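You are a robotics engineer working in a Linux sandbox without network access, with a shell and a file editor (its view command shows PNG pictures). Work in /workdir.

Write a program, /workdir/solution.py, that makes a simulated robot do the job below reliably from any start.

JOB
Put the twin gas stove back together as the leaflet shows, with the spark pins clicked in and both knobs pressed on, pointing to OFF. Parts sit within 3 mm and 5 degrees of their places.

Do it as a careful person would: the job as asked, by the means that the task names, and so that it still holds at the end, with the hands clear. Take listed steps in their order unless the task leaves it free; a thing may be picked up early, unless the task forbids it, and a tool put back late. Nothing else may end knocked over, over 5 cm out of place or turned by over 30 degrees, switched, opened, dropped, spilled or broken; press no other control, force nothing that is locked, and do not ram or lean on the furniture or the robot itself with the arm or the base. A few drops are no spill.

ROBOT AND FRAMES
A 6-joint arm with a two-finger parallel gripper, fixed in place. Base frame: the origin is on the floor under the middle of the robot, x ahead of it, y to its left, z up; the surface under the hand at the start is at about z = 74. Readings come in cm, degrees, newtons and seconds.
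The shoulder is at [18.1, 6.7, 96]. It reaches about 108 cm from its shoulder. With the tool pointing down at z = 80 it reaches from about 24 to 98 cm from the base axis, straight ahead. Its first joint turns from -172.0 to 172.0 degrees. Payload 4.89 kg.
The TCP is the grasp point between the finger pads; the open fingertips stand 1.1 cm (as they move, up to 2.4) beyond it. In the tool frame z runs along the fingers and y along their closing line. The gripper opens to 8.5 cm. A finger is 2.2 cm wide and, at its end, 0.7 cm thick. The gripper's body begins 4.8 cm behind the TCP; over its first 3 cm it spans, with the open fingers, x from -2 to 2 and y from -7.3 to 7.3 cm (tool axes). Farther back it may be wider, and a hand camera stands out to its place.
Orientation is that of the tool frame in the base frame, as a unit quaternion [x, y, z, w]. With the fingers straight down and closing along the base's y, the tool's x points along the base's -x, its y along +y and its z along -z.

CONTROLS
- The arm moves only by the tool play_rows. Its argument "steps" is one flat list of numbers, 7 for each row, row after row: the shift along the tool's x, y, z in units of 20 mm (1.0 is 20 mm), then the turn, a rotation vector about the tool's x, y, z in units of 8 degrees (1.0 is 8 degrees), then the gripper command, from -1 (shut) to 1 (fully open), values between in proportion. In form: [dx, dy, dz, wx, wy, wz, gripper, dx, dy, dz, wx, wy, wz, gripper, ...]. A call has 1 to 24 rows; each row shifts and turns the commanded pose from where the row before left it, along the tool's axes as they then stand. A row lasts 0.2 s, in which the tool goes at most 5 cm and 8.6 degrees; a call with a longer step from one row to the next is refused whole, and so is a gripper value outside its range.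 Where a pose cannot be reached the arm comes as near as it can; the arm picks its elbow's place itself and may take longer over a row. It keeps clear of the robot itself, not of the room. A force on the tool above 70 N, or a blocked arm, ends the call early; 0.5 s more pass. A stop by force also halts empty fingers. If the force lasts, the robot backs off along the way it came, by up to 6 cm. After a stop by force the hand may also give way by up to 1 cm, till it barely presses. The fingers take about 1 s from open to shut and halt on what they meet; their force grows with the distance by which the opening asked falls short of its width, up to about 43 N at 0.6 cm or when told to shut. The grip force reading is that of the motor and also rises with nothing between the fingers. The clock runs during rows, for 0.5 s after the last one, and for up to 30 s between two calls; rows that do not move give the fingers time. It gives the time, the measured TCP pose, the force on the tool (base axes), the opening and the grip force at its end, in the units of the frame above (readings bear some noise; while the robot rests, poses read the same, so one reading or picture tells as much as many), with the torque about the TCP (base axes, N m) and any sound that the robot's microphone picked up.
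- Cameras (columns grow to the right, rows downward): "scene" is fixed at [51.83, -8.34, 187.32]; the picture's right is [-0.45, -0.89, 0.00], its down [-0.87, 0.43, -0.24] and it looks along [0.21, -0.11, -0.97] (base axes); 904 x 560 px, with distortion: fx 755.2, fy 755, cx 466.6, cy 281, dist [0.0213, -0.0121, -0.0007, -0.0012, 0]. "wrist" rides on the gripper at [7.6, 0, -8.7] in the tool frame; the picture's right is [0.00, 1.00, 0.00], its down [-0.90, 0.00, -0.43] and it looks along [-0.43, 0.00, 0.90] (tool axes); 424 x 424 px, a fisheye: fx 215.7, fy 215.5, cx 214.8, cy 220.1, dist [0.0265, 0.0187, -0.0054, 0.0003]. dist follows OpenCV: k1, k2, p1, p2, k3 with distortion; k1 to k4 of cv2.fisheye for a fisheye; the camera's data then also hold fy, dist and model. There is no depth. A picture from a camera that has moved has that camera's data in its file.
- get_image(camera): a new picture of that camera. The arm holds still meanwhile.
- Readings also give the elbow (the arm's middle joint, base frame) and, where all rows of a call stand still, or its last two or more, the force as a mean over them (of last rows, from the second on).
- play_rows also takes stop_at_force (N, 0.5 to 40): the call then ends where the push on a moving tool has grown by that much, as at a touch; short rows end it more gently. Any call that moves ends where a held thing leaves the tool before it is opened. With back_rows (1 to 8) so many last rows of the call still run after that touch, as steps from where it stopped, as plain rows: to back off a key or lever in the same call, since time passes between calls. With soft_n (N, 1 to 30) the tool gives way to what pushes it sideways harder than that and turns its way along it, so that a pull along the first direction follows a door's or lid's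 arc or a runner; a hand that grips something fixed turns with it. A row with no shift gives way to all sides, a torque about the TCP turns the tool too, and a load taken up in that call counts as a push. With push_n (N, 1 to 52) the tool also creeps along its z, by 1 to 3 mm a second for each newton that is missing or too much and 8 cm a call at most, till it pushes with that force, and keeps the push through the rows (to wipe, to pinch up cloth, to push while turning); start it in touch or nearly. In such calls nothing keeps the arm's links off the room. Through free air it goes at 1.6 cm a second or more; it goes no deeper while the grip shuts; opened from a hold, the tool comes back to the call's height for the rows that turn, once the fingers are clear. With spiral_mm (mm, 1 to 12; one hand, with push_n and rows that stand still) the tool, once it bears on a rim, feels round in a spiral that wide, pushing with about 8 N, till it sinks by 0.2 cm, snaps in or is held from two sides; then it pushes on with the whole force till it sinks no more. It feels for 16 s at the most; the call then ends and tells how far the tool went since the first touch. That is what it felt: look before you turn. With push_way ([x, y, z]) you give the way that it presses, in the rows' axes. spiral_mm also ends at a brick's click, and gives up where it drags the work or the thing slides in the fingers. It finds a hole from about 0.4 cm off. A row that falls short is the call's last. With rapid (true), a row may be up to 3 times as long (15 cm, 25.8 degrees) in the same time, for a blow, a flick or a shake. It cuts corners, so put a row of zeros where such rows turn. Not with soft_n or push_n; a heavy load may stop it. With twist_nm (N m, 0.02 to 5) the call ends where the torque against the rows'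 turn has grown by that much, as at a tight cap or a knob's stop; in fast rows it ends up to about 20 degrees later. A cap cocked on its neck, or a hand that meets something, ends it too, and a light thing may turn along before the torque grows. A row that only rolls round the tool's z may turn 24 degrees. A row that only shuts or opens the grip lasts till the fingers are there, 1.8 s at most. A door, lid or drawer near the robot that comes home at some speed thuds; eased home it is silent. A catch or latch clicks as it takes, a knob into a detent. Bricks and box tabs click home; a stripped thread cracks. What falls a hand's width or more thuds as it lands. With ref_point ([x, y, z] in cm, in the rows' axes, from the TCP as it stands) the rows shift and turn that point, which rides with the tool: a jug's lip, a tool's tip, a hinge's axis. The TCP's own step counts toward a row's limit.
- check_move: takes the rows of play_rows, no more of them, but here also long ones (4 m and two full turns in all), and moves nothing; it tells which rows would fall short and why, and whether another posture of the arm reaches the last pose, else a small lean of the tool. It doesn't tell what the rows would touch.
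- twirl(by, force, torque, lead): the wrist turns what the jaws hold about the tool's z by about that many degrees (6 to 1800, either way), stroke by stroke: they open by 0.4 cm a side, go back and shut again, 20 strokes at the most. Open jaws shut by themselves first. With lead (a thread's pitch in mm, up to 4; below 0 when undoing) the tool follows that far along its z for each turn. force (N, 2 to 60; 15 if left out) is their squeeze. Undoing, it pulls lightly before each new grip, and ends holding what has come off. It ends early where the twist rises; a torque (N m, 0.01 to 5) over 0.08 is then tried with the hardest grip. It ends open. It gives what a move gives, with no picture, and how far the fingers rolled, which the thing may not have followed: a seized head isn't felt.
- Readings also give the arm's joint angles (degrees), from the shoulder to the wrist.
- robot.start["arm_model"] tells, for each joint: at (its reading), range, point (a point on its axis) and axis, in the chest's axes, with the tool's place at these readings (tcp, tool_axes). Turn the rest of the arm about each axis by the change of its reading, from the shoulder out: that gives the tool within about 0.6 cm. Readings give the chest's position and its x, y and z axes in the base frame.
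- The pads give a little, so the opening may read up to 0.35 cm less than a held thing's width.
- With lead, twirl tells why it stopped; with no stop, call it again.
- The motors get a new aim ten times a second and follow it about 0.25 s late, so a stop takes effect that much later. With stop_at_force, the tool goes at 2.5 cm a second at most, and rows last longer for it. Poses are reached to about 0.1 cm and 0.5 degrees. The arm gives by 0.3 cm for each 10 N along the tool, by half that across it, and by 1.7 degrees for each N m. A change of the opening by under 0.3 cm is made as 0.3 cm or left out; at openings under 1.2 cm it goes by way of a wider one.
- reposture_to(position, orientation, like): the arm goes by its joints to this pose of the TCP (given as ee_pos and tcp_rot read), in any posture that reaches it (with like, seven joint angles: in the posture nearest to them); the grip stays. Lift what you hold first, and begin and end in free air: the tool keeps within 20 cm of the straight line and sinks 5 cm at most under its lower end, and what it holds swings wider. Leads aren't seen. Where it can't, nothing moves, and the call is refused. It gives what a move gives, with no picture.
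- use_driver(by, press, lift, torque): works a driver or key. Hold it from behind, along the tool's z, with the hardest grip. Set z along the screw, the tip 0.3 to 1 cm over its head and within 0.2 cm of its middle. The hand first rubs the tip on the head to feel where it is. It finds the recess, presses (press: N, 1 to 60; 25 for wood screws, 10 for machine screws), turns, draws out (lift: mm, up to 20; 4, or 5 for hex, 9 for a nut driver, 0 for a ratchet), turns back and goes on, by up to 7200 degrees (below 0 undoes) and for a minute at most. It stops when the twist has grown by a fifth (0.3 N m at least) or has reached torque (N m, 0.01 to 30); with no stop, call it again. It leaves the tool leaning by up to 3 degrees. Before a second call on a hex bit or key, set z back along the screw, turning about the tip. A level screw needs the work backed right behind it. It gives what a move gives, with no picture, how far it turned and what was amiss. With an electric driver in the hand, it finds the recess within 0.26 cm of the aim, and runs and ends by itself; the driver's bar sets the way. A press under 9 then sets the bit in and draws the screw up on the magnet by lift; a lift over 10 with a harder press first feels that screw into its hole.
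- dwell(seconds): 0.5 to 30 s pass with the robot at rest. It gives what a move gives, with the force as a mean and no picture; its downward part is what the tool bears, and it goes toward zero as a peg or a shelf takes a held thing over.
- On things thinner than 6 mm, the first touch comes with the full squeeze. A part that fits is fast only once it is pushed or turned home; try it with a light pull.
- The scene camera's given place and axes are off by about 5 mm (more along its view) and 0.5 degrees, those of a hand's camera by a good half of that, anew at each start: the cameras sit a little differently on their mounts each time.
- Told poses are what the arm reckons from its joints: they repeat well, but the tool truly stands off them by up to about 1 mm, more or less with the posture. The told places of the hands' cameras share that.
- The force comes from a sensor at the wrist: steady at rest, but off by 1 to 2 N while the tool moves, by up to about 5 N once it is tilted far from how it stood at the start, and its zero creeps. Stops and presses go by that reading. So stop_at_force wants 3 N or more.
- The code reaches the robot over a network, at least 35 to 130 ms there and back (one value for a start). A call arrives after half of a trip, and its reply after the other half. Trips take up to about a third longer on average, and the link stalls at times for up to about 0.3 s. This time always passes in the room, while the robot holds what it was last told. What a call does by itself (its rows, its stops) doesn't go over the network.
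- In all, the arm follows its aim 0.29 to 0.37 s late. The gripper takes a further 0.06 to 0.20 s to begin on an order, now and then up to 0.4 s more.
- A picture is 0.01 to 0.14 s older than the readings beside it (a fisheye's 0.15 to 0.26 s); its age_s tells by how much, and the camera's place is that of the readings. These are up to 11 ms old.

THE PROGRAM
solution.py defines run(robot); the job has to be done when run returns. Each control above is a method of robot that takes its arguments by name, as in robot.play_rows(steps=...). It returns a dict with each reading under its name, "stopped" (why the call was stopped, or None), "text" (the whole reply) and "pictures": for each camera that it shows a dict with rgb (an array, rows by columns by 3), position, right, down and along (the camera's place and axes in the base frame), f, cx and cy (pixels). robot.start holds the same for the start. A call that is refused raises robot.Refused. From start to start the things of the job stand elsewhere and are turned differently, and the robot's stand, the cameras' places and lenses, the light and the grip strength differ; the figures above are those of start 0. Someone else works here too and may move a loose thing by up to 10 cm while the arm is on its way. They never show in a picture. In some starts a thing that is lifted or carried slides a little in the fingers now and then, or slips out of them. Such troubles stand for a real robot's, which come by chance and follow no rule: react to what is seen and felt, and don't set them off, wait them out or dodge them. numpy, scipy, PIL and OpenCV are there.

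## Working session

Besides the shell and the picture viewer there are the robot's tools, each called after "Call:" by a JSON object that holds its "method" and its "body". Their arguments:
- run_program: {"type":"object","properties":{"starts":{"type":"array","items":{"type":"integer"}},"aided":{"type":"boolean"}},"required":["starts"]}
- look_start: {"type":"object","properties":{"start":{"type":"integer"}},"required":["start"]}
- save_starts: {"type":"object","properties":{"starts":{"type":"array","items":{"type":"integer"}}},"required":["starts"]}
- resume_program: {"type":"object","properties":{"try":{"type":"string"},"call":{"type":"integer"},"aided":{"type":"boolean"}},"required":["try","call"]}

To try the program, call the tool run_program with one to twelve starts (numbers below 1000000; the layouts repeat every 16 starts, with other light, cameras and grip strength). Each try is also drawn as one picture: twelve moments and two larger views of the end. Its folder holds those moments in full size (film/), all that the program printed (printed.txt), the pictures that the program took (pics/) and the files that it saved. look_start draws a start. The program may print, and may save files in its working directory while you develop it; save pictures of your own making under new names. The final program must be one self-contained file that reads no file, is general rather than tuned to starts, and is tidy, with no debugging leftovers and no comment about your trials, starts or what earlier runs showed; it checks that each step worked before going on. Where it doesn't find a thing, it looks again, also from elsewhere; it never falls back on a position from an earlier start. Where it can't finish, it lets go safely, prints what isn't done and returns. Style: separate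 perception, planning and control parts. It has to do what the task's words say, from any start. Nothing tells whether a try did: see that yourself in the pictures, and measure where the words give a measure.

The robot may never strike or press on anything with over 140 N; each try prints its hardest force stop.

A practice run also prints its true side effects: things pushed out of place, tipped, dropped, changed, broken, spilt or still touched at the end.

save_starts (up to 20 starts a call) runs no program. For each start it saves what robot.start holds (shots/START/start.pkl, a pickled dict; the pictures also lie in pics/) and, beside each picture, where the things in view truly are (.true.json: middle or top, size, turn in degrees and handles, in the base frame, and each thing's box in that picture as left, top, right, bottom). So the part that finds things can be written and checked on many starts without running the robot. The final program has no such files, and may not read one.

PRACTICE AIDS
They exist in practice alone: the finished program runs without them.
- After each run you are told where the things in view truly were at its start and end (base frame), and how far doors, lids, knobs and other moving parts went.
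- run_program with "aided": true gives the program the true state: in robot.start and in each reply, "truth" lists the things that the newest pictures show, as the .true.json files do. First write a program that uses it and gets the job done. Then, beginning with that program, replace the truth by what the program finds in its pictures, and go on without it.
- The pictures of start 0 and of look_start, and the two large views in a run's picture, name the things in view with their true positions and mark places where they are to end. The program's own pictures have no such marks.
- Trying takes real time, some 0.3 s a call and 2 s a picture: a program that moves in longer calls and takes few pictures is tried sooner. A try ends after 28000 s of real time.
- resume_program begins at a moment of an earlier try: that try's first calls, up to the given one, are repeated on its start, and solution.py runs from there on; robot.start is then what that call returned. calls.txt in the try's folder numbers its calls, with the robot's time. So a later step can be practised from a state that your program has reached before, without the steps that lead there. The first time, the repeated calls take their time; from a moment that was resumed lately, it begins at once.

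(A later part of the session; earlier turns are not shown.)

View /workdir/v/a.png

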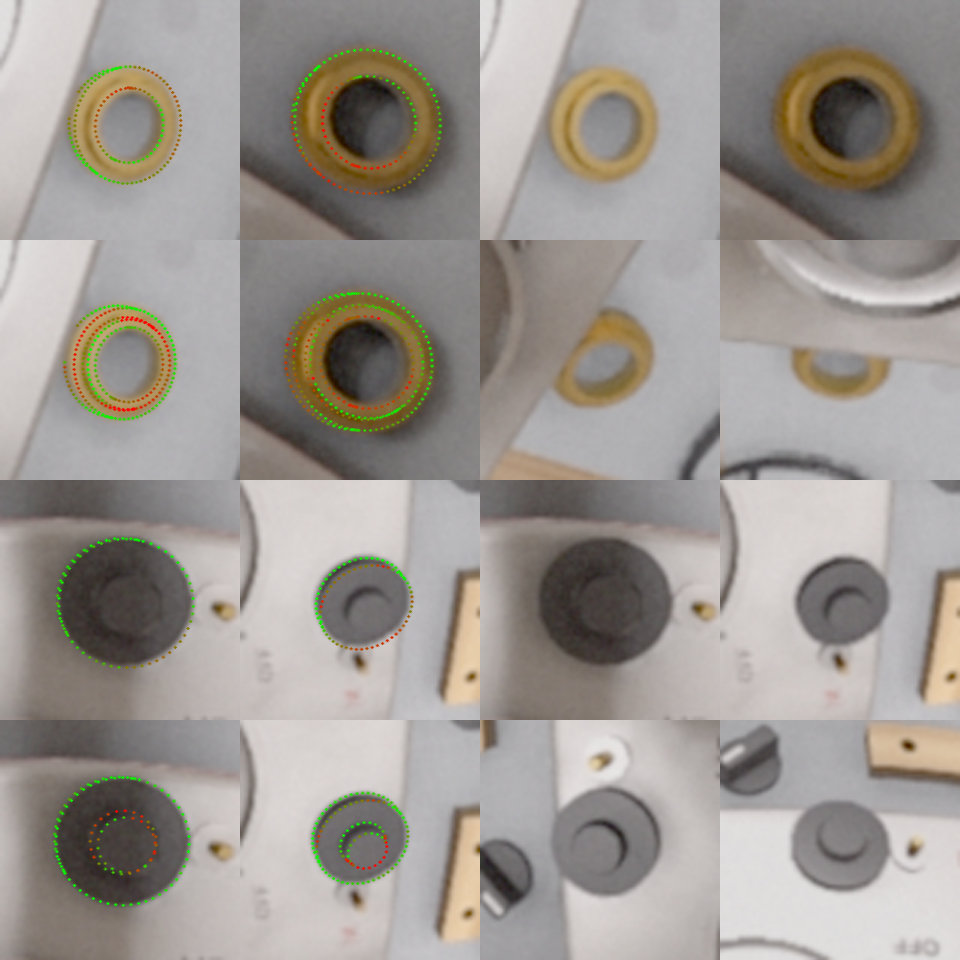

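```bash
cd /workdir && ls && wc -l src/*.py dev/*.py && cat dev/build.sh && cat src/a_geometry.py src/b_models.py
```

```text
dev
pics
runs
shots
solution.py
src
start0
v
   251 src/a_geometry.py
   194 src/b_models.py
   203 src/c_camera.py
    98 src/d_search.py
   379 src/e_scene.py
   240 src/f_plan.py
   116 src/g_control.py
   332 src/h_job.py
    35 dev/ba.py
    47 dev/base.py
    45 dev/base2.py
    28 dev/cam.py
   110 dev/dbg.py
    11 dev/e1.py
    30 dev/e2.py
    27 dev/e3.py
    20 dev/e4.py
    16 dev/e5.py
     7 dev/ed.py
    42 dev/fit_parts.py
    55 dev/fit_stove.py
    29 dev/lib.py
    12 dev/mont.py
    27 dev/p1.py
    33 dev/p2.py
    39 dev/p3.py
     8 dev/parts0.py
    19 dev/s1.py
    31 dev/t_bar.py
    20 dev/t_body.py
    24 dev/t_cal.py
    28 dev/t_checks.py
    13 dev/t_col.py
    15 dev/t_far.py
    17 dev/t_flip.py
    15 dev/t_grasp.py
    11 dev/t_h2.py
    10 dev/t_hand.py
    18 dev/t_hold.py
    16 dev/t_ih.py
    27 dev/t_mask.py
    91 dev/t_model.py
    10 dev/t_ov.py
    10 dev/t_over.py
    38 dev/t_parts.py
    19 dev/t_parts2.py
     9 dev/t_parts3.py
    12 dev/t_pl2.py
    17 dev/t_pl3.py
    17 dev/t_plan.py
    23 dev/t_pol.py
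     5 dev/t_prof.py
     4 dev/t_q.py
    36 dev/t_re.py
    16 dev/t_reach.py
    20 dev/t_scene.py
    28 dev/t_seat.py
     7 dev/t_see.py
     9 dev/t_stove.py
     5 dev/t_truth.py
    26 dev/t_v.py
     7 dev/t_x.py
     8 dev/t_z.py
    14 dev/x1.py
  3129 total
#!/bin/bash
# usage: build.sh 'python config lines'
cd /workdir; cat src/*.py dev/dbg.py > solution.py; echo "$1" >> solution.py; (cd /tmp; python -c "import sys; sys.path.insert(0,'/workdir'); import solution")
import collections
import copy
import functools
import itertools
import operator

import cv2
import numpy as np
from scipy.spatial import ConvexHull
from scipy.spatial.transform import Rotation

# ======================================================================================
# Geometry (cm and degrees throughout)
# ======================================================================================

X, Y, Z = np.eye(3)
first = operator.itemgetter(0)


def unit(v):
    v = np.asarray(v, float)
    return v / (np.linalg.norm(v, axis=-1, keepdims=True) + 1e-12)


def turn(axis, degrees):
    return Rotation.from_rotvec(unit(axis) * np.radians(degrees)).as_matrix()


def turn_between(a, b):
    """The shortest rotation that takes direction a to direction b."""
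    return turn(np.cross(a, b), angle_between(a, b))


def angle_between(a, b):
    return float(np.degrees(np.arccos(np.clip(unit(a) @ unit(b), -1, 1))))


def angle_of(R):
    return float(np.degrees(np.arccos(np.clip((np.trace(R) - 1) / 2, -1, 1))))


def heading(v):
    return float(np.degrees(np.arctan2(v[1], v[0])))


def wrap(degrees, period=360.0):
    return (degrees + period / 2) % period - period / 2


class Pose:
    """A rigid frame: pose(points) maps points out of it, and a @ b chains frames."""

    def __init__(self, p=(0, 0, 0), R=np.eye(3)):
        self.p, self.R = np.array(p, float), np.array(R, float)

    def __call__(self, points):
        return np.asarray(points, float) @ self.R.T + self.p

    def __matmul__(self, other):
        return Pose(self(other.p), self.R @ other.R)

    @property
    def inv(self):
        return Pose(-self.R.T @ self.p, self.R.T)

    @property
    def axis(self):
        return self.R[:, 2]

    @property
    def tilt(self):
        return angle_between(self.axis, Z)

    def shifted(self, shift):
        return Pose(self.p + shift, self.R)

    def nudged(self, twist):
        """This frame after a small shift and turn (radians) along its own axes."""
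        return self @ Pose(twist[:3], Rotation.from_rotvec(twist[3:]).as_matrix())

    def twist_to(self, other):
        step = self.inv @ other
        return np.r_[step.p, Rotation.from_matrix(step.R).as_rotvec()]

    def towards(self, other, share):
        return self.nudged(self.twist_to(other) * share)


# --------------------------------------------------------------------------------------
# Solids. Each lists samples of its edges as rows of
# (point, tangent, normal of one face, normal of the other face, length)
# and tells which sight lines it blocks and how far points are from it.
# --------------------------------------------------------------------------------------

def edge_rows(points, tangents, normals1, normals2, length):
    columns = np.broadcast_arrays(points, tangents, normals1, normals2)
    return np.hstack(list(columns) + [np.full((len(points), 1), length)])


class Lathe:
    """A body of revolution; its (radius, height) outline runs counter-clockwise."""

    def __init__(self, outline, at=(0, 0), pitch=0.25):
        self.at = np.array([at[0], at[1], 0.0])
        self.a = np.array(outline, float)
        self.b = np.roll(self.a, -1, axis=0)
        self.normal = unit((self.b - self.a)[:, ::-1] * [1, -1])
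        rows = []
        for i, (a, b) in enumerate(zip(self.a, self.b)):
            if a[0] > 0:
                rows.append(self._circle(a, self.normal[i - 1], self.normal[i], pitch))
            if min(a[0], b[0]) > 0 and abs(self.normal[i, 0]) > 0.3:
                rows += self._flanks(a, b, self.normal[i], pitch)
        self.edges = np.vstack(rows)

    @staticmethod
    def _spun(rz, angles):
        return np.c_[rz[0] * np.cos(angles), rz[0] * np.sin(angles), np.full(len(angles), rz[1])]

    def _circle(self, rz, normal1, normal2, pitch):
        count = 4 * max(3, round(np.pi / 2 * round(rz[0], 1) / pitch))
        t = np.arange(count) * 2 * np.pi / count
        return edge_rows(self._spun(rz, t) + self.at, self._spun((1, 0), t + np.pi / 2),
                         self._spun(normal1, t), self._spun(normal2, t), 2 * np.pi * rz[0] / count)

    def _flanks(self, a, b, normal, pitch, facets=48):
        t, half = np.arange(facets) * 2 * np.pi / facets, np.pi / facets
        length = np.linalg.norm(b - a)
        count = int(round(length, 1) / pitch)
        return [edge_rows(self._spun(a + (b - a) * (k + 0.5) / count, t) + self.at, self._spun(unit(b - a), t),
                          self._spun(normal, t - half), self._spun(normal, t + half), length / count)
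                for k in range(count)]

    def blocks(self, points, eye):
        """Which sight lines cut one of the cones that the outline's pieces sweep."""
        (x, y, z), (dx, dy, dz) = (points - self.at).T, (eye - points).T
        (nr, nz), (ar, az), (sr, sz) = (columns.T[..., None] for columns in (self.normal, self.a, self.b - self.a))
        k0, k1 = nr * ar + nz * (az - z), -nz * dz
        qa = nr ** 2 * (dx * dx + dy * dy) - k1 ** 2
        qb = nr ** 2 * (dx * x + dy * y) - k0 * k1
        qc = nr ** 2 * (x * x + y * y) - k0 ** 2
        with np.errstate(all="ignore"):
            root = np.where(np.abs(nr) < 1e-6, 0, np.sqrt(qb ** 2 - qa * qc))
            t = np.array([root - qb, -root - qb]) / qa
            off_r, off_z = np.sqrt((x + t * dx) ** 2 + (y + t * dy) ** 2) - ar, z + t * dz - az
            along = (off_r * sr + off_z * sz) / (sr ** 2 + sz ** 2)
            return ((t > 0) & (t < 1) & (along >= 0) & (along <= 1) & (np.abs(off_r * nr + off_z * nz) < 1e-3)).any((0, 1))

    def distance(self, points):
        """How far the points lie outside the body; negative inside."""
        q = points - self.at
        off = np.stack([np.hypot(q[:, 0], q[:, 1]), q[:, 2]], -1)[:, None] - self.a
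        span = self.b - self.a
        share = (off * span).sum(-1) / (span ** 2).sum(-1)
        gaps = np.linalg.norm(off - share.clip(0, 1)[..., None] * span, axis=-1)
        level = off[..., 1] / np.where(span[:, 1] == 0, 1e-9, span[:, 1])
        crossings = ((level >= 0) & (level < 1) & (off[..., 0] < level * span[:, 0])).sum(1)
        return gaps[:, (self.a[:, 0] > 0) | (self.b[:, 0] > 0)].min(1) * np.where(crossings % 2, -1, 1)


class Block:
    """A convex body given by its corners."""

    def __init__(self, corners, pitch=0.25):
        self.corners = np.array(corners, float)
        planes = ConvexHull(self.corners).equations
        self.planes = planes[np.unique(planes.round(4) + 0.0, axis=0, return_index=True)[1]]
        on_face = np.abs(self.corners @ self.planes[:, :3].T + self.planes[:, 3]) < 1e-3
        rows = []
        for i, j in itertools.combinations(range(len(self.corners)), 2):
            faces = self.planes[on_face[i] & on_face[j], :3]
            span = self.corners[j] - self.corners[i]
            count = int(round(np.linalg.norm(span), 1) / pitch)
            if len(faces) == 2 and count:
                points = self.corners[i] + np.outer((np.arange(count) + 0.5) / count, span)
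                rows.append(edge_rows(points, unit(span), faces[0], faces[1], np.linalg.norm(span) / count))
        self.edges = np.vstack(rows)

    def blocks(self, points, eye):
        height = points @ self.planes[:, :3].T + self.planes[:, 3]
        rate = (eye - points) @ self.planes[:, :3].T + 1e-12
        t = -height / rate
        return np.where(rate < 0, t, 0).max(1).clip(0) < np.where(rate > 0, t, 1).min(1).clip(None, 1)

    def distance(self, points):
        return (points @ self.planes[:, :3].T + self.planes[:, 3]).max(1)


def box_corners(xs, ys, zs):
    return np.array(list(itertools.product(xs, ys, zs)), float)


def prism_corners(half_width, outline):
    """Corners of a (y, z) outline drawn out along x."""
    return np.array([(x, y, z) for x in (-half_width, half_width) for y, z in outline])


def rod(radius, bottom, top, at=(0, 0), pitch=0.25):
    return Lathe([(0, bottom), (radius, bottom), (radius, top), (0, top)], at, pitch)


def tube(inner, outer, bottom, top, at=(0, 0), pitch=0.25):
    return Lathe([(inner, bottom), (outer, bottom), (outer, top), (inner, top)], at, pitch)


def ball_round(points):
    """Centre and radius of a ball that holds the points."""
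    centre = (points.min(0) + points.max(0)) / 2
    return centre, np.linalg.norm(points - centre, axis=1).max()


class Shape:
    """Solids in one frame. The `hidden` ones take up room but give no edges."""

    def __init__(self, solids, material=None, hidden=(), creases=True):
        self.solids, self.material = list(solids) + list(hidden), material
        self.edges = np.vstack([solid.edges for solid in solids])
        self.crease = creases & ((self.edges[:, 6:9] * self.edges[:, 9:12]).sum(1) < np.cos(np.radians(35)))
        self.points = np.vstack([solid.edges[:, :3] for solid in self.solids])
        self.centre, self.radius = ball_round(self.points)
        self.centres, self.radii = map(np.array, zip(*(ball_round(solid.edges[:, :3]) for solid in self.solids)))

    def blocks(self, points, eye):
        """Which of the sight lines from the eye to the points pass through the shape."""
        sight, to_centres = points - eye, self.centres - eye
        lengths, along = np.einsum("ij,ij->i", sight, sight), to_centres @ sight.T
        share = (along / lengths).clip(0, 1)
        misses = (to_centres ** 2).sum(1)[:, None] - share * (2 * along - share * lengths)
        near, hit = misses < (1.02 * self.radii[:, None]) ** 2, np.zeros(len(points), bool)
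        for k in np.flatnonzero(near.any(1)):
            hit[near[k]] |= self.solids[k].blocks(points[near[k]], eye)
        return hit

    def distance(self, points, enough=np.inf):
        """How far the points lie outside the shape; what exceeds `enough` is not told exactly."""
        distances = np.linalg.norm(points - self.centres[:, None], axis=2) - self.radii[:, None]
        near = distances < enough
        for k in np.flatnonzero(near.any(1)):
            distances[k, near[k]] = self.solids[k].distance(points[near[k]])
        return distances.min(0)

    def seen_from(self, eye):
        """Indices of the edge samples in sight, and which of them lie on the body's outline."""
        sight = eye - self.edges[:, :3]
        front1 = (sight * self.edges[:, 6:9]).sum(1) > 0
        front2 = (sight * self.edges[:, 9:12]).sum(1) > 0
        rim = front1 != front2
        index = np.flatnonzero(rim | (front1 & self.crease))
        e = self.edges[index]
        index = index[~self.blocks(e[:, :3] + 0.03 * unit(e[:, 6:9] + e[:, 9:12]), eye)]
        return index, rim[index]


# ======================================================================================
# Models of the stove, its parts and the gripper
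# The stove's frame has x to its right, y to its back and z up from the board under it.
# A part's frame has its origin in the middle of its foot.
# ======================================================================================

TABLE_LEVEL = 74.0                  # a first guess; the pictures refine it
BOARD_THICKNESS = 1.1
BOARD_AT = Pose((0, -6, 0))         # the board in the stove's frame, also a first guess
PLATE = 5.8                         # height of the stove's top plate
SIDES = {"left": -1, "right": 1}


def burner_at(side):
    return 10.5 * side, 2.0


def socket_at(side):
    return 10.5 * side, 5.71


def spindle_at(side):
    return 3.78 * side, -8.11


def studs_at(side):
    return burner_at(side) + 4.8 * np.array([(-1, -1), (-1, 1), (1, -1), (1, 1)])


def stove_edges():
    solids = [Block(box_corners((-19.96, 19.96), (-10.46, 10.46), (1.38, 5.47)), 0.5)]
    for side, bore in ((-1, 1.17), (1, 0.96)):
        solids += [rod(4.55, PLATE, 6.06, burner_at(side), 0.35), tube(bore, 1.5, 6.06, 7.24, burner_at(side)),
                   rod(0.79, PLATE, 6.05, spindle_at(side)), rod(0.26, 6.05, 6.92, spindle_at(side))]
        solids += [rod(0.31, PLATE, 5.86, at) for at in studs_at(side)]
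    return Shape(solids, hidden=[rod(0.68, PLATE, 7.2, socket_at(side)) for side in SIDES.values()])


def stove_bulk():
    solids = [Block(box_corners((-20, 20), (-10.5, 10.5), (0, PLATE)), 1), Block(box_corners((20, 21.2), (4, 9), (2, 5)))]
    for side in SIDES.values():
        solids += [rod(4.55, PLATE, 6.08, burner_at(side)), rod(1.5, PLATE, 7.24, burner_at(side)),
                   rod(0.68, PLATE, 7.2, socket_at(side)), rod(0.3, PLATE, 7.2, spindle_at(side))]
        solids += [rod(0.3, PLATE, 6.55, at) for at in studs_at(side)]
    return Shape(solids)


STOVE = stove_edges()
STOVE_BULK = stove_bulk()
PIN_BLOCK = Block(box_corners((-4.2, 4.2), (-12.4, -9.6), (0, 1.35)))
PIN_HOLES = [(-2.2, -11.0, 0), (2.2, -11.0, 0)]
BOARD = Shape([Block(box_corners((-43.88, 43.88), (-16.85, 16.85), (-0.06, -0.04)), 0.8), PIN_BLOCK])
BOARD_BULK = Shape([Block(box_corners((-44, 44), (-17, 17), (-BOARD_THICKNESS, 0)), 1), PIN_BLOCK])
TABLE_BULK = Shape([Block(box_corners((-200, 200), (-200, 200), (-100, -BOARD_THICKNESS)), 100)])
PARTS_ROOM = Shape([Block(box_corners((-58, 58), (-30, 30), (-1, 6.2)), 10)])
LEAFLET_ROOM = Shape([Block(prism_corners(42, [(13, -1), (60, -1), (60, 26), (19, 26)]) + [17, 0, 0], 10)])


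class Pinch:
    """A way to hold a part: the pads close along `across` on both sides of `centre`."""

    def __init__(self, centre, across, width, reach, cost=0.0):
        self.centre, self.across, self.width = np.array(centre, float), unit(across), width
        self.reach = reach          # how far the fingertips should go past the centre
        self.cost = cost            # how much less firm it is than the part's best pinch

    def round_about(self, angles):
        return [Pinch(R @ self.centre, R @ self.across, self.width, self.reach, self.cost)
                for R in (turn(Z, angle) for angle in angles)]


class Kind:
    """A kind of part. It looks the same after a turn by `period` degrees; 0 is for round ones."""

    def __init__(self, name, shape, pinches, period=0, push=0, slants=(28, 44), topples=(90, 180), rights_from=72, seated=None):
        self.name, self.shape, self.pinches, self.period = name, shape, pinches, period
        self.seated = seated or shape   # the edges that can be relied on in its seat
        self.push = push                # newtons that click it home, or 0 where it only lies in its seat
        self.slants = slants            # its tilts where it lies down a step
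        self.topples = topples          # its tilts where it has fallen over on level ground
        self.rights_from = rights_from  # the greatest tilt from which it falls upright by itself
        self.width = np.hypot(*shape.points[:, :2].T).max()


def spark_pin():
    shape = Shape([rod(0.38, 0, 3.1), rod(0.11, 3.1, 3.8)], "ceramic")
    pinches = Pinch((0, 0, 2.5), X, 0.8, 0.72).round_about(range(0, 180, 15))
    pinches += [Pinch((0, 0, 0.7), X, 0.8, 0.72, 4), Pinch((0, 0, 1.9), Z, 3.8, 0.3, 7)]
    return Kind("spark pin", shape, pinches, push=28, slants=(), topples=(90,), rights_from=0)


def drip_dish():
    outline = [(4.57, 0), (5.85, 0), (6.05, 1.1), (6.3, 1.1), (6.3, 1.28), (5.8, 1.28), (5.79, 0.23), (4.57, 0.23)]
    pinches = Pinch((5.97, 0, 0.95), turn(Y, 6) @ X, 0.62, 0.42).round_about(range(0, 360, 15))
    return Kind("drip dish", Shape([Lathe(outline, pitch=0.4)], "steel"), pinches, slants=(9, 20, 32, 44), topples=(180,))


def burner_cup(size, radius, spigot):
    outline = [(0, 0), (spigot, 0), (spigot, 0.8), (1.5, 0.8), (radius, 1.65), (radius, 2.83),
               (radius - 0.4, 2.89), (radius - 0.46, 2), (0, 2)]
    shape = Shape([Lathe(outline), rod(0.64, 2, 2.02)], "steel")
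    pinches = Pinch((0, 0, 2.25), X, 2 * radius, 0.8).round_about(range(0, 180, 15))
    return Kind(size + " burner cup", shape, pinches, topples=(heading((radius - spigot, 1.65)), 90, 180))


def flame_ring(size, radius, bore):
    outline = [(bore, 0), (radius - 0.7, 0), (radius - 0.6, 0.45), (radius - 0.15, 0.45), (radius - 0.05, 1.65), (bore, 1.72)]
    pinches = Pinch((0, 0, 1.1), X, 2 * radius, 0.42).round_about(range(0, 180, 15))
    return Kind(size + " flame ring", Shape([Lathe(outline)], "brass"), pinches)


def burner_top(size, radius, spigot):
    outline = [(0, 0), (spigot - 0.15, 0), (spigot, 0.6), (radius, 0.6), (radius, 1.25), (0.6 * radius, 1.5), (0, 1.57)]
    pinches = Pinch((0, 0, 0.97), X, 2 * radius, 0.34).round_about(range(0, 180, 15))
    return Kind(size + " burner top", Shape([Lathe(outline)], "black"), pinches, seated=Shape([Lathe(outline)], "black", creases=False))


def stove_knob():
    shape = Shape([rod(1.78, 0, 0.43), Block(box_corners((-0.57, 0.57), (-1.61, 1.61), (0.43, 2.1)))], "black")
    pinches = [Pinch((0, 0, 1.4), X, 1.25, 0.75), Pinch((0, 0, 1.4), Y, 3.25, 0.75, 2.5), Pinch((0, 0, 0.25), Y, 3.56, 1.2, 5)]
    return Kind("stove knob", shape, pinches, period=360, push=48, topples=(96, 126, 180), rights_from=45)


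def pan_support():
    solids = [tube(7.27, 7.76, 0, 0.58, pitch=0.4)]
    for R in (turn(Z, a) for a in range(45, 360, 90)):
        solids += [Block(box_corners((3.49, 7.92), (-0.2, 0.2), (4.96, 6.12)) @ R.T, 0.35),
                   Block(box_corners((7.41, 7.92), (-0.2, 0.2), (0.58, 4.96)) @ R.T, 0.35)]
    pinches = [pinch for radius, cost in ((4.8, 0), (6.5, 0.35), (7.4, 0.9))
               for pinch in Pinch((radius, 0, 5.55), Y, 0.52, 1.3, cost).round_about(range(45, 360, 90))]
    return Kind("pan support", Shape(solids, "black", creases=False), pinches, period=90, slants=(8, 20, 32, 44), topples=(), rights_from=0)


PIN, DISH, KNOB, SUPPORT = spark_pin(), drip_dish(), stove_knob(), pan_support()
CUPS = {-1: burner_cup("large", 2.9, 0.98), 1: burner_cup("small", 2.2, 0.75)}
RINGS = {-1: flame_ring("large", 2.9, 1.82), 1: flame_ring("small", 2.2, 1.11)}
TOPS = {-1: burner_top("large", 2.67, 1.65), 1: burner_top("small", 1.98, 0.98)}
PIN_REVERSED = Pose((0, 0, 3.1), turn(X, 180))                          # its body in the same place, end for end
POINTER = np.array([(0, y, 2.2) for y in np.linspace(0.45, 1.2, 6)])    # the white line on a knob


class Step:
    """One line of the leaflet: a part of this kind goes to `seat`, a pose in the stove's frame.

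    The steps of one `pile` put their parts on or over one another.
    """

    def __init__(self, kind, side_name, at, height, pile):
        self.kind, self.seat, self.pile = kind, Pose((*at, height)), (side_name, pile)
        self.name = f"{kind.name} on the {side_name}"


def leaflet_steps():
    rows = [(PIN, socket_at, 6.3, "pin"), (DISH, burner_at, PLATE, "round the burner"), (CUPS, burner_at, 6.42, "burner"),
            (RINGS, burner_at, 8.72, "burner"), (TOPS, burner_at, 9.84, "burner"), (KNOB, spindle_at, 6.1, "knob"),
            (SUPPORT, burner_at, PLATE, "round the burner")]
    return [Step(kinds[side] if isinstance(kinds, dict) else kinds, name, at(side), height, pile)
            for kinds, at, height, pile in rows for name, side in SIDES.items()]


FULL_OPENING = 8.5


def linkage(opening):
    """How far a finger's link points sideways and forwards."""
    sideways = 3.76 - (FULL_OPENING - opening) / 2
    return sideways, np.sqrt(5.715 ** 2 - sideways ** 2)


def fingertip(opening):
    """How far the fingertips stand beyond the TCP."""
    return 1.1 + 0.945 * (linkage(opening)[1] - linkage(FULL_OPENING)[1])


def way_down(tool):
    """The steepest direction in which the pads can slide past a part."""
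    across = tool.R[:, 1]
    return unit(across * across[2] - Z)


def gripper_pieces(opening):
    """Corners of the gripper's convex pieces in the tool's frame."""
    tip, y = fingertip(opening), opening / 2
    swing = np.arctan2(*linkage(opening)) - np.arctan2(*linkage(FULL_OPENING)) + 0.12
    knee_y, knee_z = 3.06 + 3.2 * np.cos(swing), -8.35 - 3.2 * np.sin(swing)
    finger = [prism_corners(1.1, [(y, tip), (y + 0.68, tip), (y + 0.68, tip - 3.8), (y, tip - 3.8)]),
              prism_corners(0.8, [(y + 0.6, tip - 0.3), (y + 1.25, tip - 1), (y + 1.4, tip - 3.8), (y + 0.6, tip - 3.8)]),
              prism_corners(1.95, [(y + 0.2, tip - 4.2), (y + 1.3, tip - 4.1), (2.2, -8), (0.6, -7.7)]),
              prism_corners(1.4, [(y + 0.3, tip - 3.6), (y + 1.5, tip - 3.6), (y + 3.3, tip - 5),
                                  (knee_y + 0.9, knee_z), (knee_y, knee_z - 0.8), (2, -9), (y + 0.3, tip - 5)])]
    palm = np.vstack([prism_corners(3.6, [(-2.2, -6.4), (2.2, -6.4)]), prism_corners(3.8, [(-3.8, -8.6), (3.8, -8.6)])])
    return [palm] + [piece * (1, side, 1) for piece in finger for side in (-1, 1)]
```

```bash
cd /workdir && cat src/c_camera.py src/d_search.py
```

```text
# ======================================================================================
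# Perception: pictures, and fitting shapes to their edges
# ======================================================================================

EDGE_SLOPE = 0.04       # change of log brightness per pixel at which an edge counts half


def camera_pose(picture):
    axes = np.array([picture["right"], picture["down"], picture["along"]]).T
    return Pose(picture["position"], Rotation.from_matrix(axes).as_matrix())


class View:
    """One picture. Its camera sits at `hand @ mount`; a fixed camera has the base as its hand."""

    def __init__(self, picture, hand, mount, opening=None):
        self.hand, self.mount, self.opening = hand, mount, opening
        self.focal = np.array([picture["f"], picture.get("fy", picture["f"])])
        self.centre = np.array([picture["cx"], picture["cy"]])
        self.dist = np.r_[picture.get("dist", []), np.zeros(5)]
        self.fisheye = picture.get("model") == "fisheye"
        rgb = cv2.GaussianBlur(picture["rgb"].astype(np.float32), (0, 0), 0.6)
        red, green, blue = np.moveaxis(np.log(rgb + 20), 2, 0)
        chroma = cv2.GaussianBlur(np.dstack([red - green, green - blue]), (0, 0), 0.6)
        self.tones = np.dstack([(red + 2 * green + blue) / 4, chroma])
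        self.clear = self._clear_pixels()
        self.brightness = np.median(self.tones[self.clear > 0, 0])

    @property
    def camera(self):
        return self.hand @ self.mount

    def project(self, q):
        """Pixels of points given in the camera's frame."""
        k = self.dist
        if self.fisheye:
            r = np.hypot(q[..., 0], q[..., 1]) + 1e-9
            t = np.arctan2(r, q[..., 2])
            t2 = np.minimum(t * t, 2.0)
            xy = q[..., :2] * (t * (1 + t2 * (k[0] + t2 * (k[1] + t2 * (k[2] + t2 * k[3])))) / r)[..., None]
        else:
            a, b = np.moveaxis(q[..., :2] / np.maximum(q[..., 2:], 1e-3), -1, 0)
            r2 = np.minimum(a * a + b * b, 2.0)
            s = 1 + r2 * (k[0] + r2 * (k[1] + r2 * k[4]))
            xy = np.stack([a * s + 2 * k[2] * a * b + k[3] * (r2 + 2 * a * a),
                           b * s + k[2] * (r2 + 2 * b * b) + 2 * k[3] * a * b], -1)
        return xy * self.focal + self.centre

    def pixels(self, points):
        return self.project(self.camera.inv(points))

    def shows(self, pixels):
        return sample(self.clear, pixels) == 255

    def _clear_pixels(self):
        """Mask of the pixels that show the room rather than the lens's rim or the gripper."""
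        height, width = self.tones.shape[:2]
        clear = np.zeros((height, width), np.uint8)
        clear[2:-2, 2:-2] = 255
        if self.fisheye:
            rows, columns = np.mgrid[:height, :width]
            clear[np.hypot(columns - self.centre[0], rows - self.centre[1]) > 1.09 * self.focal[0]] = 0
        if self.opening is not None:
            for corners in gripper_pieces(self.opening):
                hull = cv2.convexHull(self.project(self.mount.inv(corners)).round().astype(np.int32))
                cv2.fillConvexPoly(clear, hull, 0)
        return cv2.erode(clear, np.ones((7, 7), np.uint8))


def sample(image, pixels):
    """The image at a list or a grid of pixels."""
    if not len(pixels):
        return np.zeros(pixels.shape[:-1] + image.shape[2:], image.dtype)
    if pixels.ndim == 2:
        return sample(image, pixels[:, None])[:, 0]
    return cv2.remap(image, pixels.astype(np.float32), None, cv2.INTER_LINEAR)


class Body:
    """A shape at a pose in the base frame."""

    def __init__(self, shape, pose):
        self.shape, self.pose = shape, pose

    @property
    def centre(self):
        return self.pose(self.shape.centre)

    def at(self, pose):
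        moved = copy.copy(self)
        moved.pose = pose
        return moved

    def hides(self, points, eye):
        """Which of the points the body hides from the eye."""
        to_body = self.pose.inv
        return self.shape.blocks(to_body(points), to_body(eye))


class Trace:
    """The edges of a body as one view should show them, and the picture's edges near them."""

    def __init__(self, body, view, blockers=(), reach=2):
        self.view, self.camera = view, view.camera
        index, rim = body.shape.seen_from(body.pose.inv(self.camera.p))
        edges, to_camera = body.shape.edges[index], self.camera.inv @ body.pose
        q = to_camera(edges[:, :3])
        pixel = view.project(q)
        keep = view.shows(pixel) & (q[:, 2] > 1)
        for other in blockers:
            if other is not body:
                keep[keep] = ~other.hides(body.pose(edges[keep, :3]), self.camera.p)
        self.in_sight = keep.sum() / max(len(keep), 1)
        edges, self.rim, self.q, self.pixel = edges[keep], rim[keep], q[keep], pixel[keep]
        jacobian = np.stack([view.project(self.q + 1e-4 * e) - self.pixel for e in np.eye(3)], -1) / 1e-4
        along = np.einsum("nij,nj->ni", jacobian, edges[:, 3:6] @ to_camera.R.T)
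        outward = np.einsum("nij,nj->ni", jacobian, (edges[:, 6:9] + edges[:, 9:12]) @ to_camera.R.T)
        self.normal = unit(along[:, ::-1] * [1, -1])
        self.normal *= np.where((self.normal * outward).sum(1) < 0, -1, 1)[:, None]
        self.pull = np.einsum("ni,nij->nj", self.normal, jacobian)
        self.weight = np.minimum(np.linalg.norm(along, axis=1) * edges[:, 12] / 3, 1.5)
        self._find_edges(reach, dark_inside=body.shape.material == "black")

    def _find_edges(self, reach, dark_inside):
        """Note the offsets and strengths of the edges within `reach` pixels across each sample."""
        steps = np.arange(-reach - 1, reach + 1.1, 0.5)
        across = self.pixel[:, None] + steps[:, None] * self.normal[:, None]
        side = self.normal[:, None, ::-1] * [1, -1]
        profile = sum(sample(self.view.tones, across + k * side) for k in (-1, 0, 1)) / 3
        slope = profile[:, 2:] - profile[:, :-2]
        size = np.linalg.norm(slope, axis=2)
        before, here, after = size[:, :-2], size[:, 1:-1], size[:, 2:]
        peak = (here > before) & (here >= after) & self.view.shows(across[:, 2:-2])
        self.offsets = steps[2:-2] + 0.25 * (before - after) / np.minimum(before - 2 * here + after, -1e-9) * peak
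        self.strengths = peak * here ** 2 / (here ** 2 + EDGE_SLOPE ** 2)
        self.strengths *= np.sqrt(here / (size.max(1, keepdims=True) + 1e-9))
        if dark_inside:
            self.strengths *= np.where((slope[:, 1:-1, 0] < 0) & self.rim[:, None], 0.2, 1)

    def match(self, moved, sigma):
        """Where the samples should go, and how much each counts, once they have moved by `moved`."""
        odds = self.strengths * np.exp(-0.5 * ((self.offsets - moved[:, None]) / sigma) ** 2)
        total = odds.sum(1)
        return (odds * self.offsets).sum(1) / (total + 1e-9), self.weight * total / (total + 0.25)

    def support(self):
        """Per sample, from 0 to 1: how well an edge of the picture lies on it."""
        return (self.strengths * np.exp(-0.5 * (self.offsets / 0.9) ** 2)).max(1)

    def tones_beside(self, offset):
        """The tones this many pixels outside the body's outline; brightness counts from the picture's median."""
        return sample(self.view.tones, (self.pixel + offset * self.normal)[self.rim]) - (self.view.brightness, 0, 0)

    def by_twist(self, frame):
        """Pixels that each sample moves across its edge per twist of the body along with this frame."""
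        to_camera = self.camera.inv @ frame
        pull = self.pull @ to_camera.R
        return np.hstack([pull, np.cross(to_camera.inv(self.q), pull)])


def agreement(traces):
    """From 0 to 1: how much of the traced edges the views show where they should be."""
    return sum(t.support() @ t.weight for t in traces) / (sum(t.weight.sum() for t in traces) + 2)


def slack(x, y, z, about_x, about_y, about_z):
    """How far a fit may be expected to shift and turn a body."""
    return np.maximum(np.r_[x, y, z, np.radians([about_x, about_y, about_z])], 1e-5)


def fit(loose, views, sigmas, blockers=(), mount=None):
    """Move bodies till their edges lie on those in the views; `sigmas` are the rounds' catching ranges in pixels.

    `loose` lists (body, frame, slack in that frame). A given camera mount is corrected along with them.
    """
    stiffness = np.concatenate([room for _, _, room in loose] + [slack(0.5, 0.5, 0.7, 0.7, 0.7, 0.7)]) ** -2
    gone = np.zeros(len(stiffness))
    for sigma in sigmas:
        rows = []
        for (k, (body, frame, _)), view in itertools.product(enumerate(loose), views):
            trace = Trace(body, view, blockers, int(2.5 * sigma + 1))
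            jacobian = np.zeros((len(trace.pixel), len(gone)))
            jacobian[:, 6 * k:6 * k + 6] = trace.by_twist(frame.nudged(gone[6 * k:6 * k + 6]))
            if view.mount is mount:
                jacobian[:, -6:] = -trace.by_twist(trace.camera)
            rows.append((trace, jacobian))
        step = np.zeros(len(gone))
        for _ in range(4):
            normal, target = np.diag(stiffness), -stiffness * gone
            for trace, jacobian in rows:
                offsets, weights = trace.match(jacobian @ step, sigma)
                weighted = jacobian.T * weights / max(sigma, 1)
                normal, target = normal + weighted @ jacobian, target + weighted @ offsets
            step = np.linalg.solve(normal, target)
        for k, (body, frame, _) in enumerate(loose):
            now = frame.nudged(gone[6 * k:6 * k + 6])
            body.pose = now.nudged(step[6 * k:6 * k + 6]) @ now.inv @ body.pose
        if mount is not None:
            better = mount.nudged(step[-6:])
            mount.p, mount.R = better.p, better.R
        gone += step


# ======================================================================================
# Perception: searching for things
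# ======================================================================================


class EdgeStack:
    """The edges that views agree on, as doubled-angle directions on level planes over an area of a frame."""

    def __init__(self, views, frame, low, high, cell, blur=0.0):
        self.low, self.cell = np.array(low, float), np.array(cell, float)
        xs, ys, zs = (np.arange(a, b + c / 2, c) for a, b, c in zip(low, high, cell))
        self.votes = np.zeros((len(xs), len(ys), len(zs)), np.complex64)
        counts = np.full(self.votes.shape, 0.3, np.float32)
        for view in views:
            to_camera = view.camera.inv @ frame
            eye = to_camera.inv.p
            reach = 1.3 * (eye[2] - zs[0])
            window = np.ix_(np.abs(xs - eye[0]) < reach, np.abs(ys - eye[1]) < reach)
            if min(window[0].size, window[1].size) < 8:
                continue
            plane = np.stack(np.broadcast_arrays(xs[window[0]], ys[window[1]], 0), -1)
            for k, z in enumerate(zs):
                votes, weights = self._plane_votes(view, to_camera(plane + z * Z).astype(np.float32), plane + z * Z - eye, blur)
                self.votes[window + (k,)] += votes * weights
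                counts[window + (k,)] += weights
        self.votes /= counts

    def _plane_votes(self, view, q, sight, blur):
        pixels = view.project(q)
        tones = sample(view.tones, pixels)
        slope = cv2.Sobel(tones, -1, 0, 1, scale=1 / 8) + 1j * cv2.Sobel(tones, -1, 1, 0, scale=1 / 8)
        votes = (slope ** 2).sum(2) / ((np.abs(slope) ** 2).sum(2) + (1.2 * EDGE_SLOPE) ** 2)
        if blur:
            votes = cv2.GaussianBlur(votes.real, (0, 0), blur / self.cell[0]) \
                + 1j * cv2.GaussianBlur(votes.imag, (0, 0), blur / self.cell[0])
        return votes, view.shows(pixels) * unit(sight)[..., 2] ** 4

    def score(self, bodies, positions, most=120):
        """How well the bodies' edges, as seen from above, agree with the stack when shifted to each position."""
        rows = []
        for body in bodies:
            edges = body.shape.edges[body.shape.seen_from(body.pose.inv(body.centre + 60 * Z))[0]]
            tangents = edges[:, 3:6] @ body.pose.R.T
            rows.append(np.c_[body.pose(edges[:, :3]), tangents[:, :2] * np.sqrt(edges[:, 12:])])
        rows = np.vstack(rows)
        rows = rows[np.linspace(0, len(rows) - 1, min(most, len(rows))).astype(int)]
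        wanted = (-(rows[:, 3] - 1j * rows[:, 4]) ** 2).astype(np.complex64)
        cells = ((positions - self.low) / self.cell).round().astype(int)
        offsets = (rows[:, :3] / self.cell).round().astype(int)
        inside = ((cells + offsets.min(0) >= 0) & (cells + offsets.max(0) < self.votes.shape)).all(1)
        strides = np.array(self.votes.strides) // self.votes.itemsize
        starts, flat = cells[inside] @ strides, self.votes.ravel()
        scores = np.zeros(len(positions))
        scores[inside] = sum((flat[starts + offset] * want).real for offset, want in zip(offsets @ strides, wanted))
        return scores / np.abs(wanted).sum()


def pin_flanks(views, feet):
    """For a grid of places, from 0 to 1: how clearly the views show both flanks of a pin standing there."""
    scores, counts = np.zeros(feet.shape[:2]), np.full(feet.shape[:2], 2.0)
    for view in views:
        sight = feet - view.camera.p
        aside, nearness = unit(np.cross(sight, Z)), np.minimum(25 / np.linalg.norm(sight, axis=2), 1) ** 2
        for height in (0.8, 1.5, 2.2, 2.9):
            pixels = [view.pixels(feet + height * Z + offset * aside) for offset in (-0.62, -0.18, 0.18, 0.62)]
            left, near_left, near_right, right = (sample(view.tones, at) for at in pixels)
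            contrast = ((near_left - left) * (near_right - right)).sum(2).clip(0)
            weights = view.shows(pixels[1]) * nearness
            scores += weights * contrast / (contrast + (1.5 * EDGE_SLOPE) ** 2)
            counts += weights
    return scores / counts


def grid(xs, ys, step, z=0.0):
    return np.array(list(itertools.product(np.arange(*xs, step), np.arange(*ys, step), [z])))


def peaks(scored, apart, count):
    """The best of (score, pose) pairs that lie apart from one another."""
    chosen = []
    for score, pose in sorted(scored, key=lambda pair: -pair[0]):
        if len(chosen) < count and all(apart(pose, other) for _, other in chosen):
            chosen.append((score, pose))
    return chosen


def guess_stove(views):
    """Likely poses of the stove with their scores, the best first."""
    level = Pose((0, 0, TABLE_LEVEL + BOARD_THICKNESS))
    stack = EdgeStack(views, level, (-40, -130, 0), (160, 130, PLATE), (0.3, 0.3, PLATE), blur=0.5)
    places, scored = grid((20, 105), (-75, 75), 1.0), []
    for yaw in range(0, 360, 3):
        turned = Pose(R=turn(Z, yaw))
        scores = stack.score([Body(STOVE, turned)], places, 110) + stack.score([Body(BOARD, turned @ BOARD_AT)], places, 70)
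        scored += [(scores[i], level @ turned.shifted(places[i])) for i in np.argsort(scores)[-3:]]
    return peaks(scored, lambda a, b: np.linalg.norm(a.p - b.p) > 4 or angle_of(a.R.T @ b.R) > 15, 4)
```

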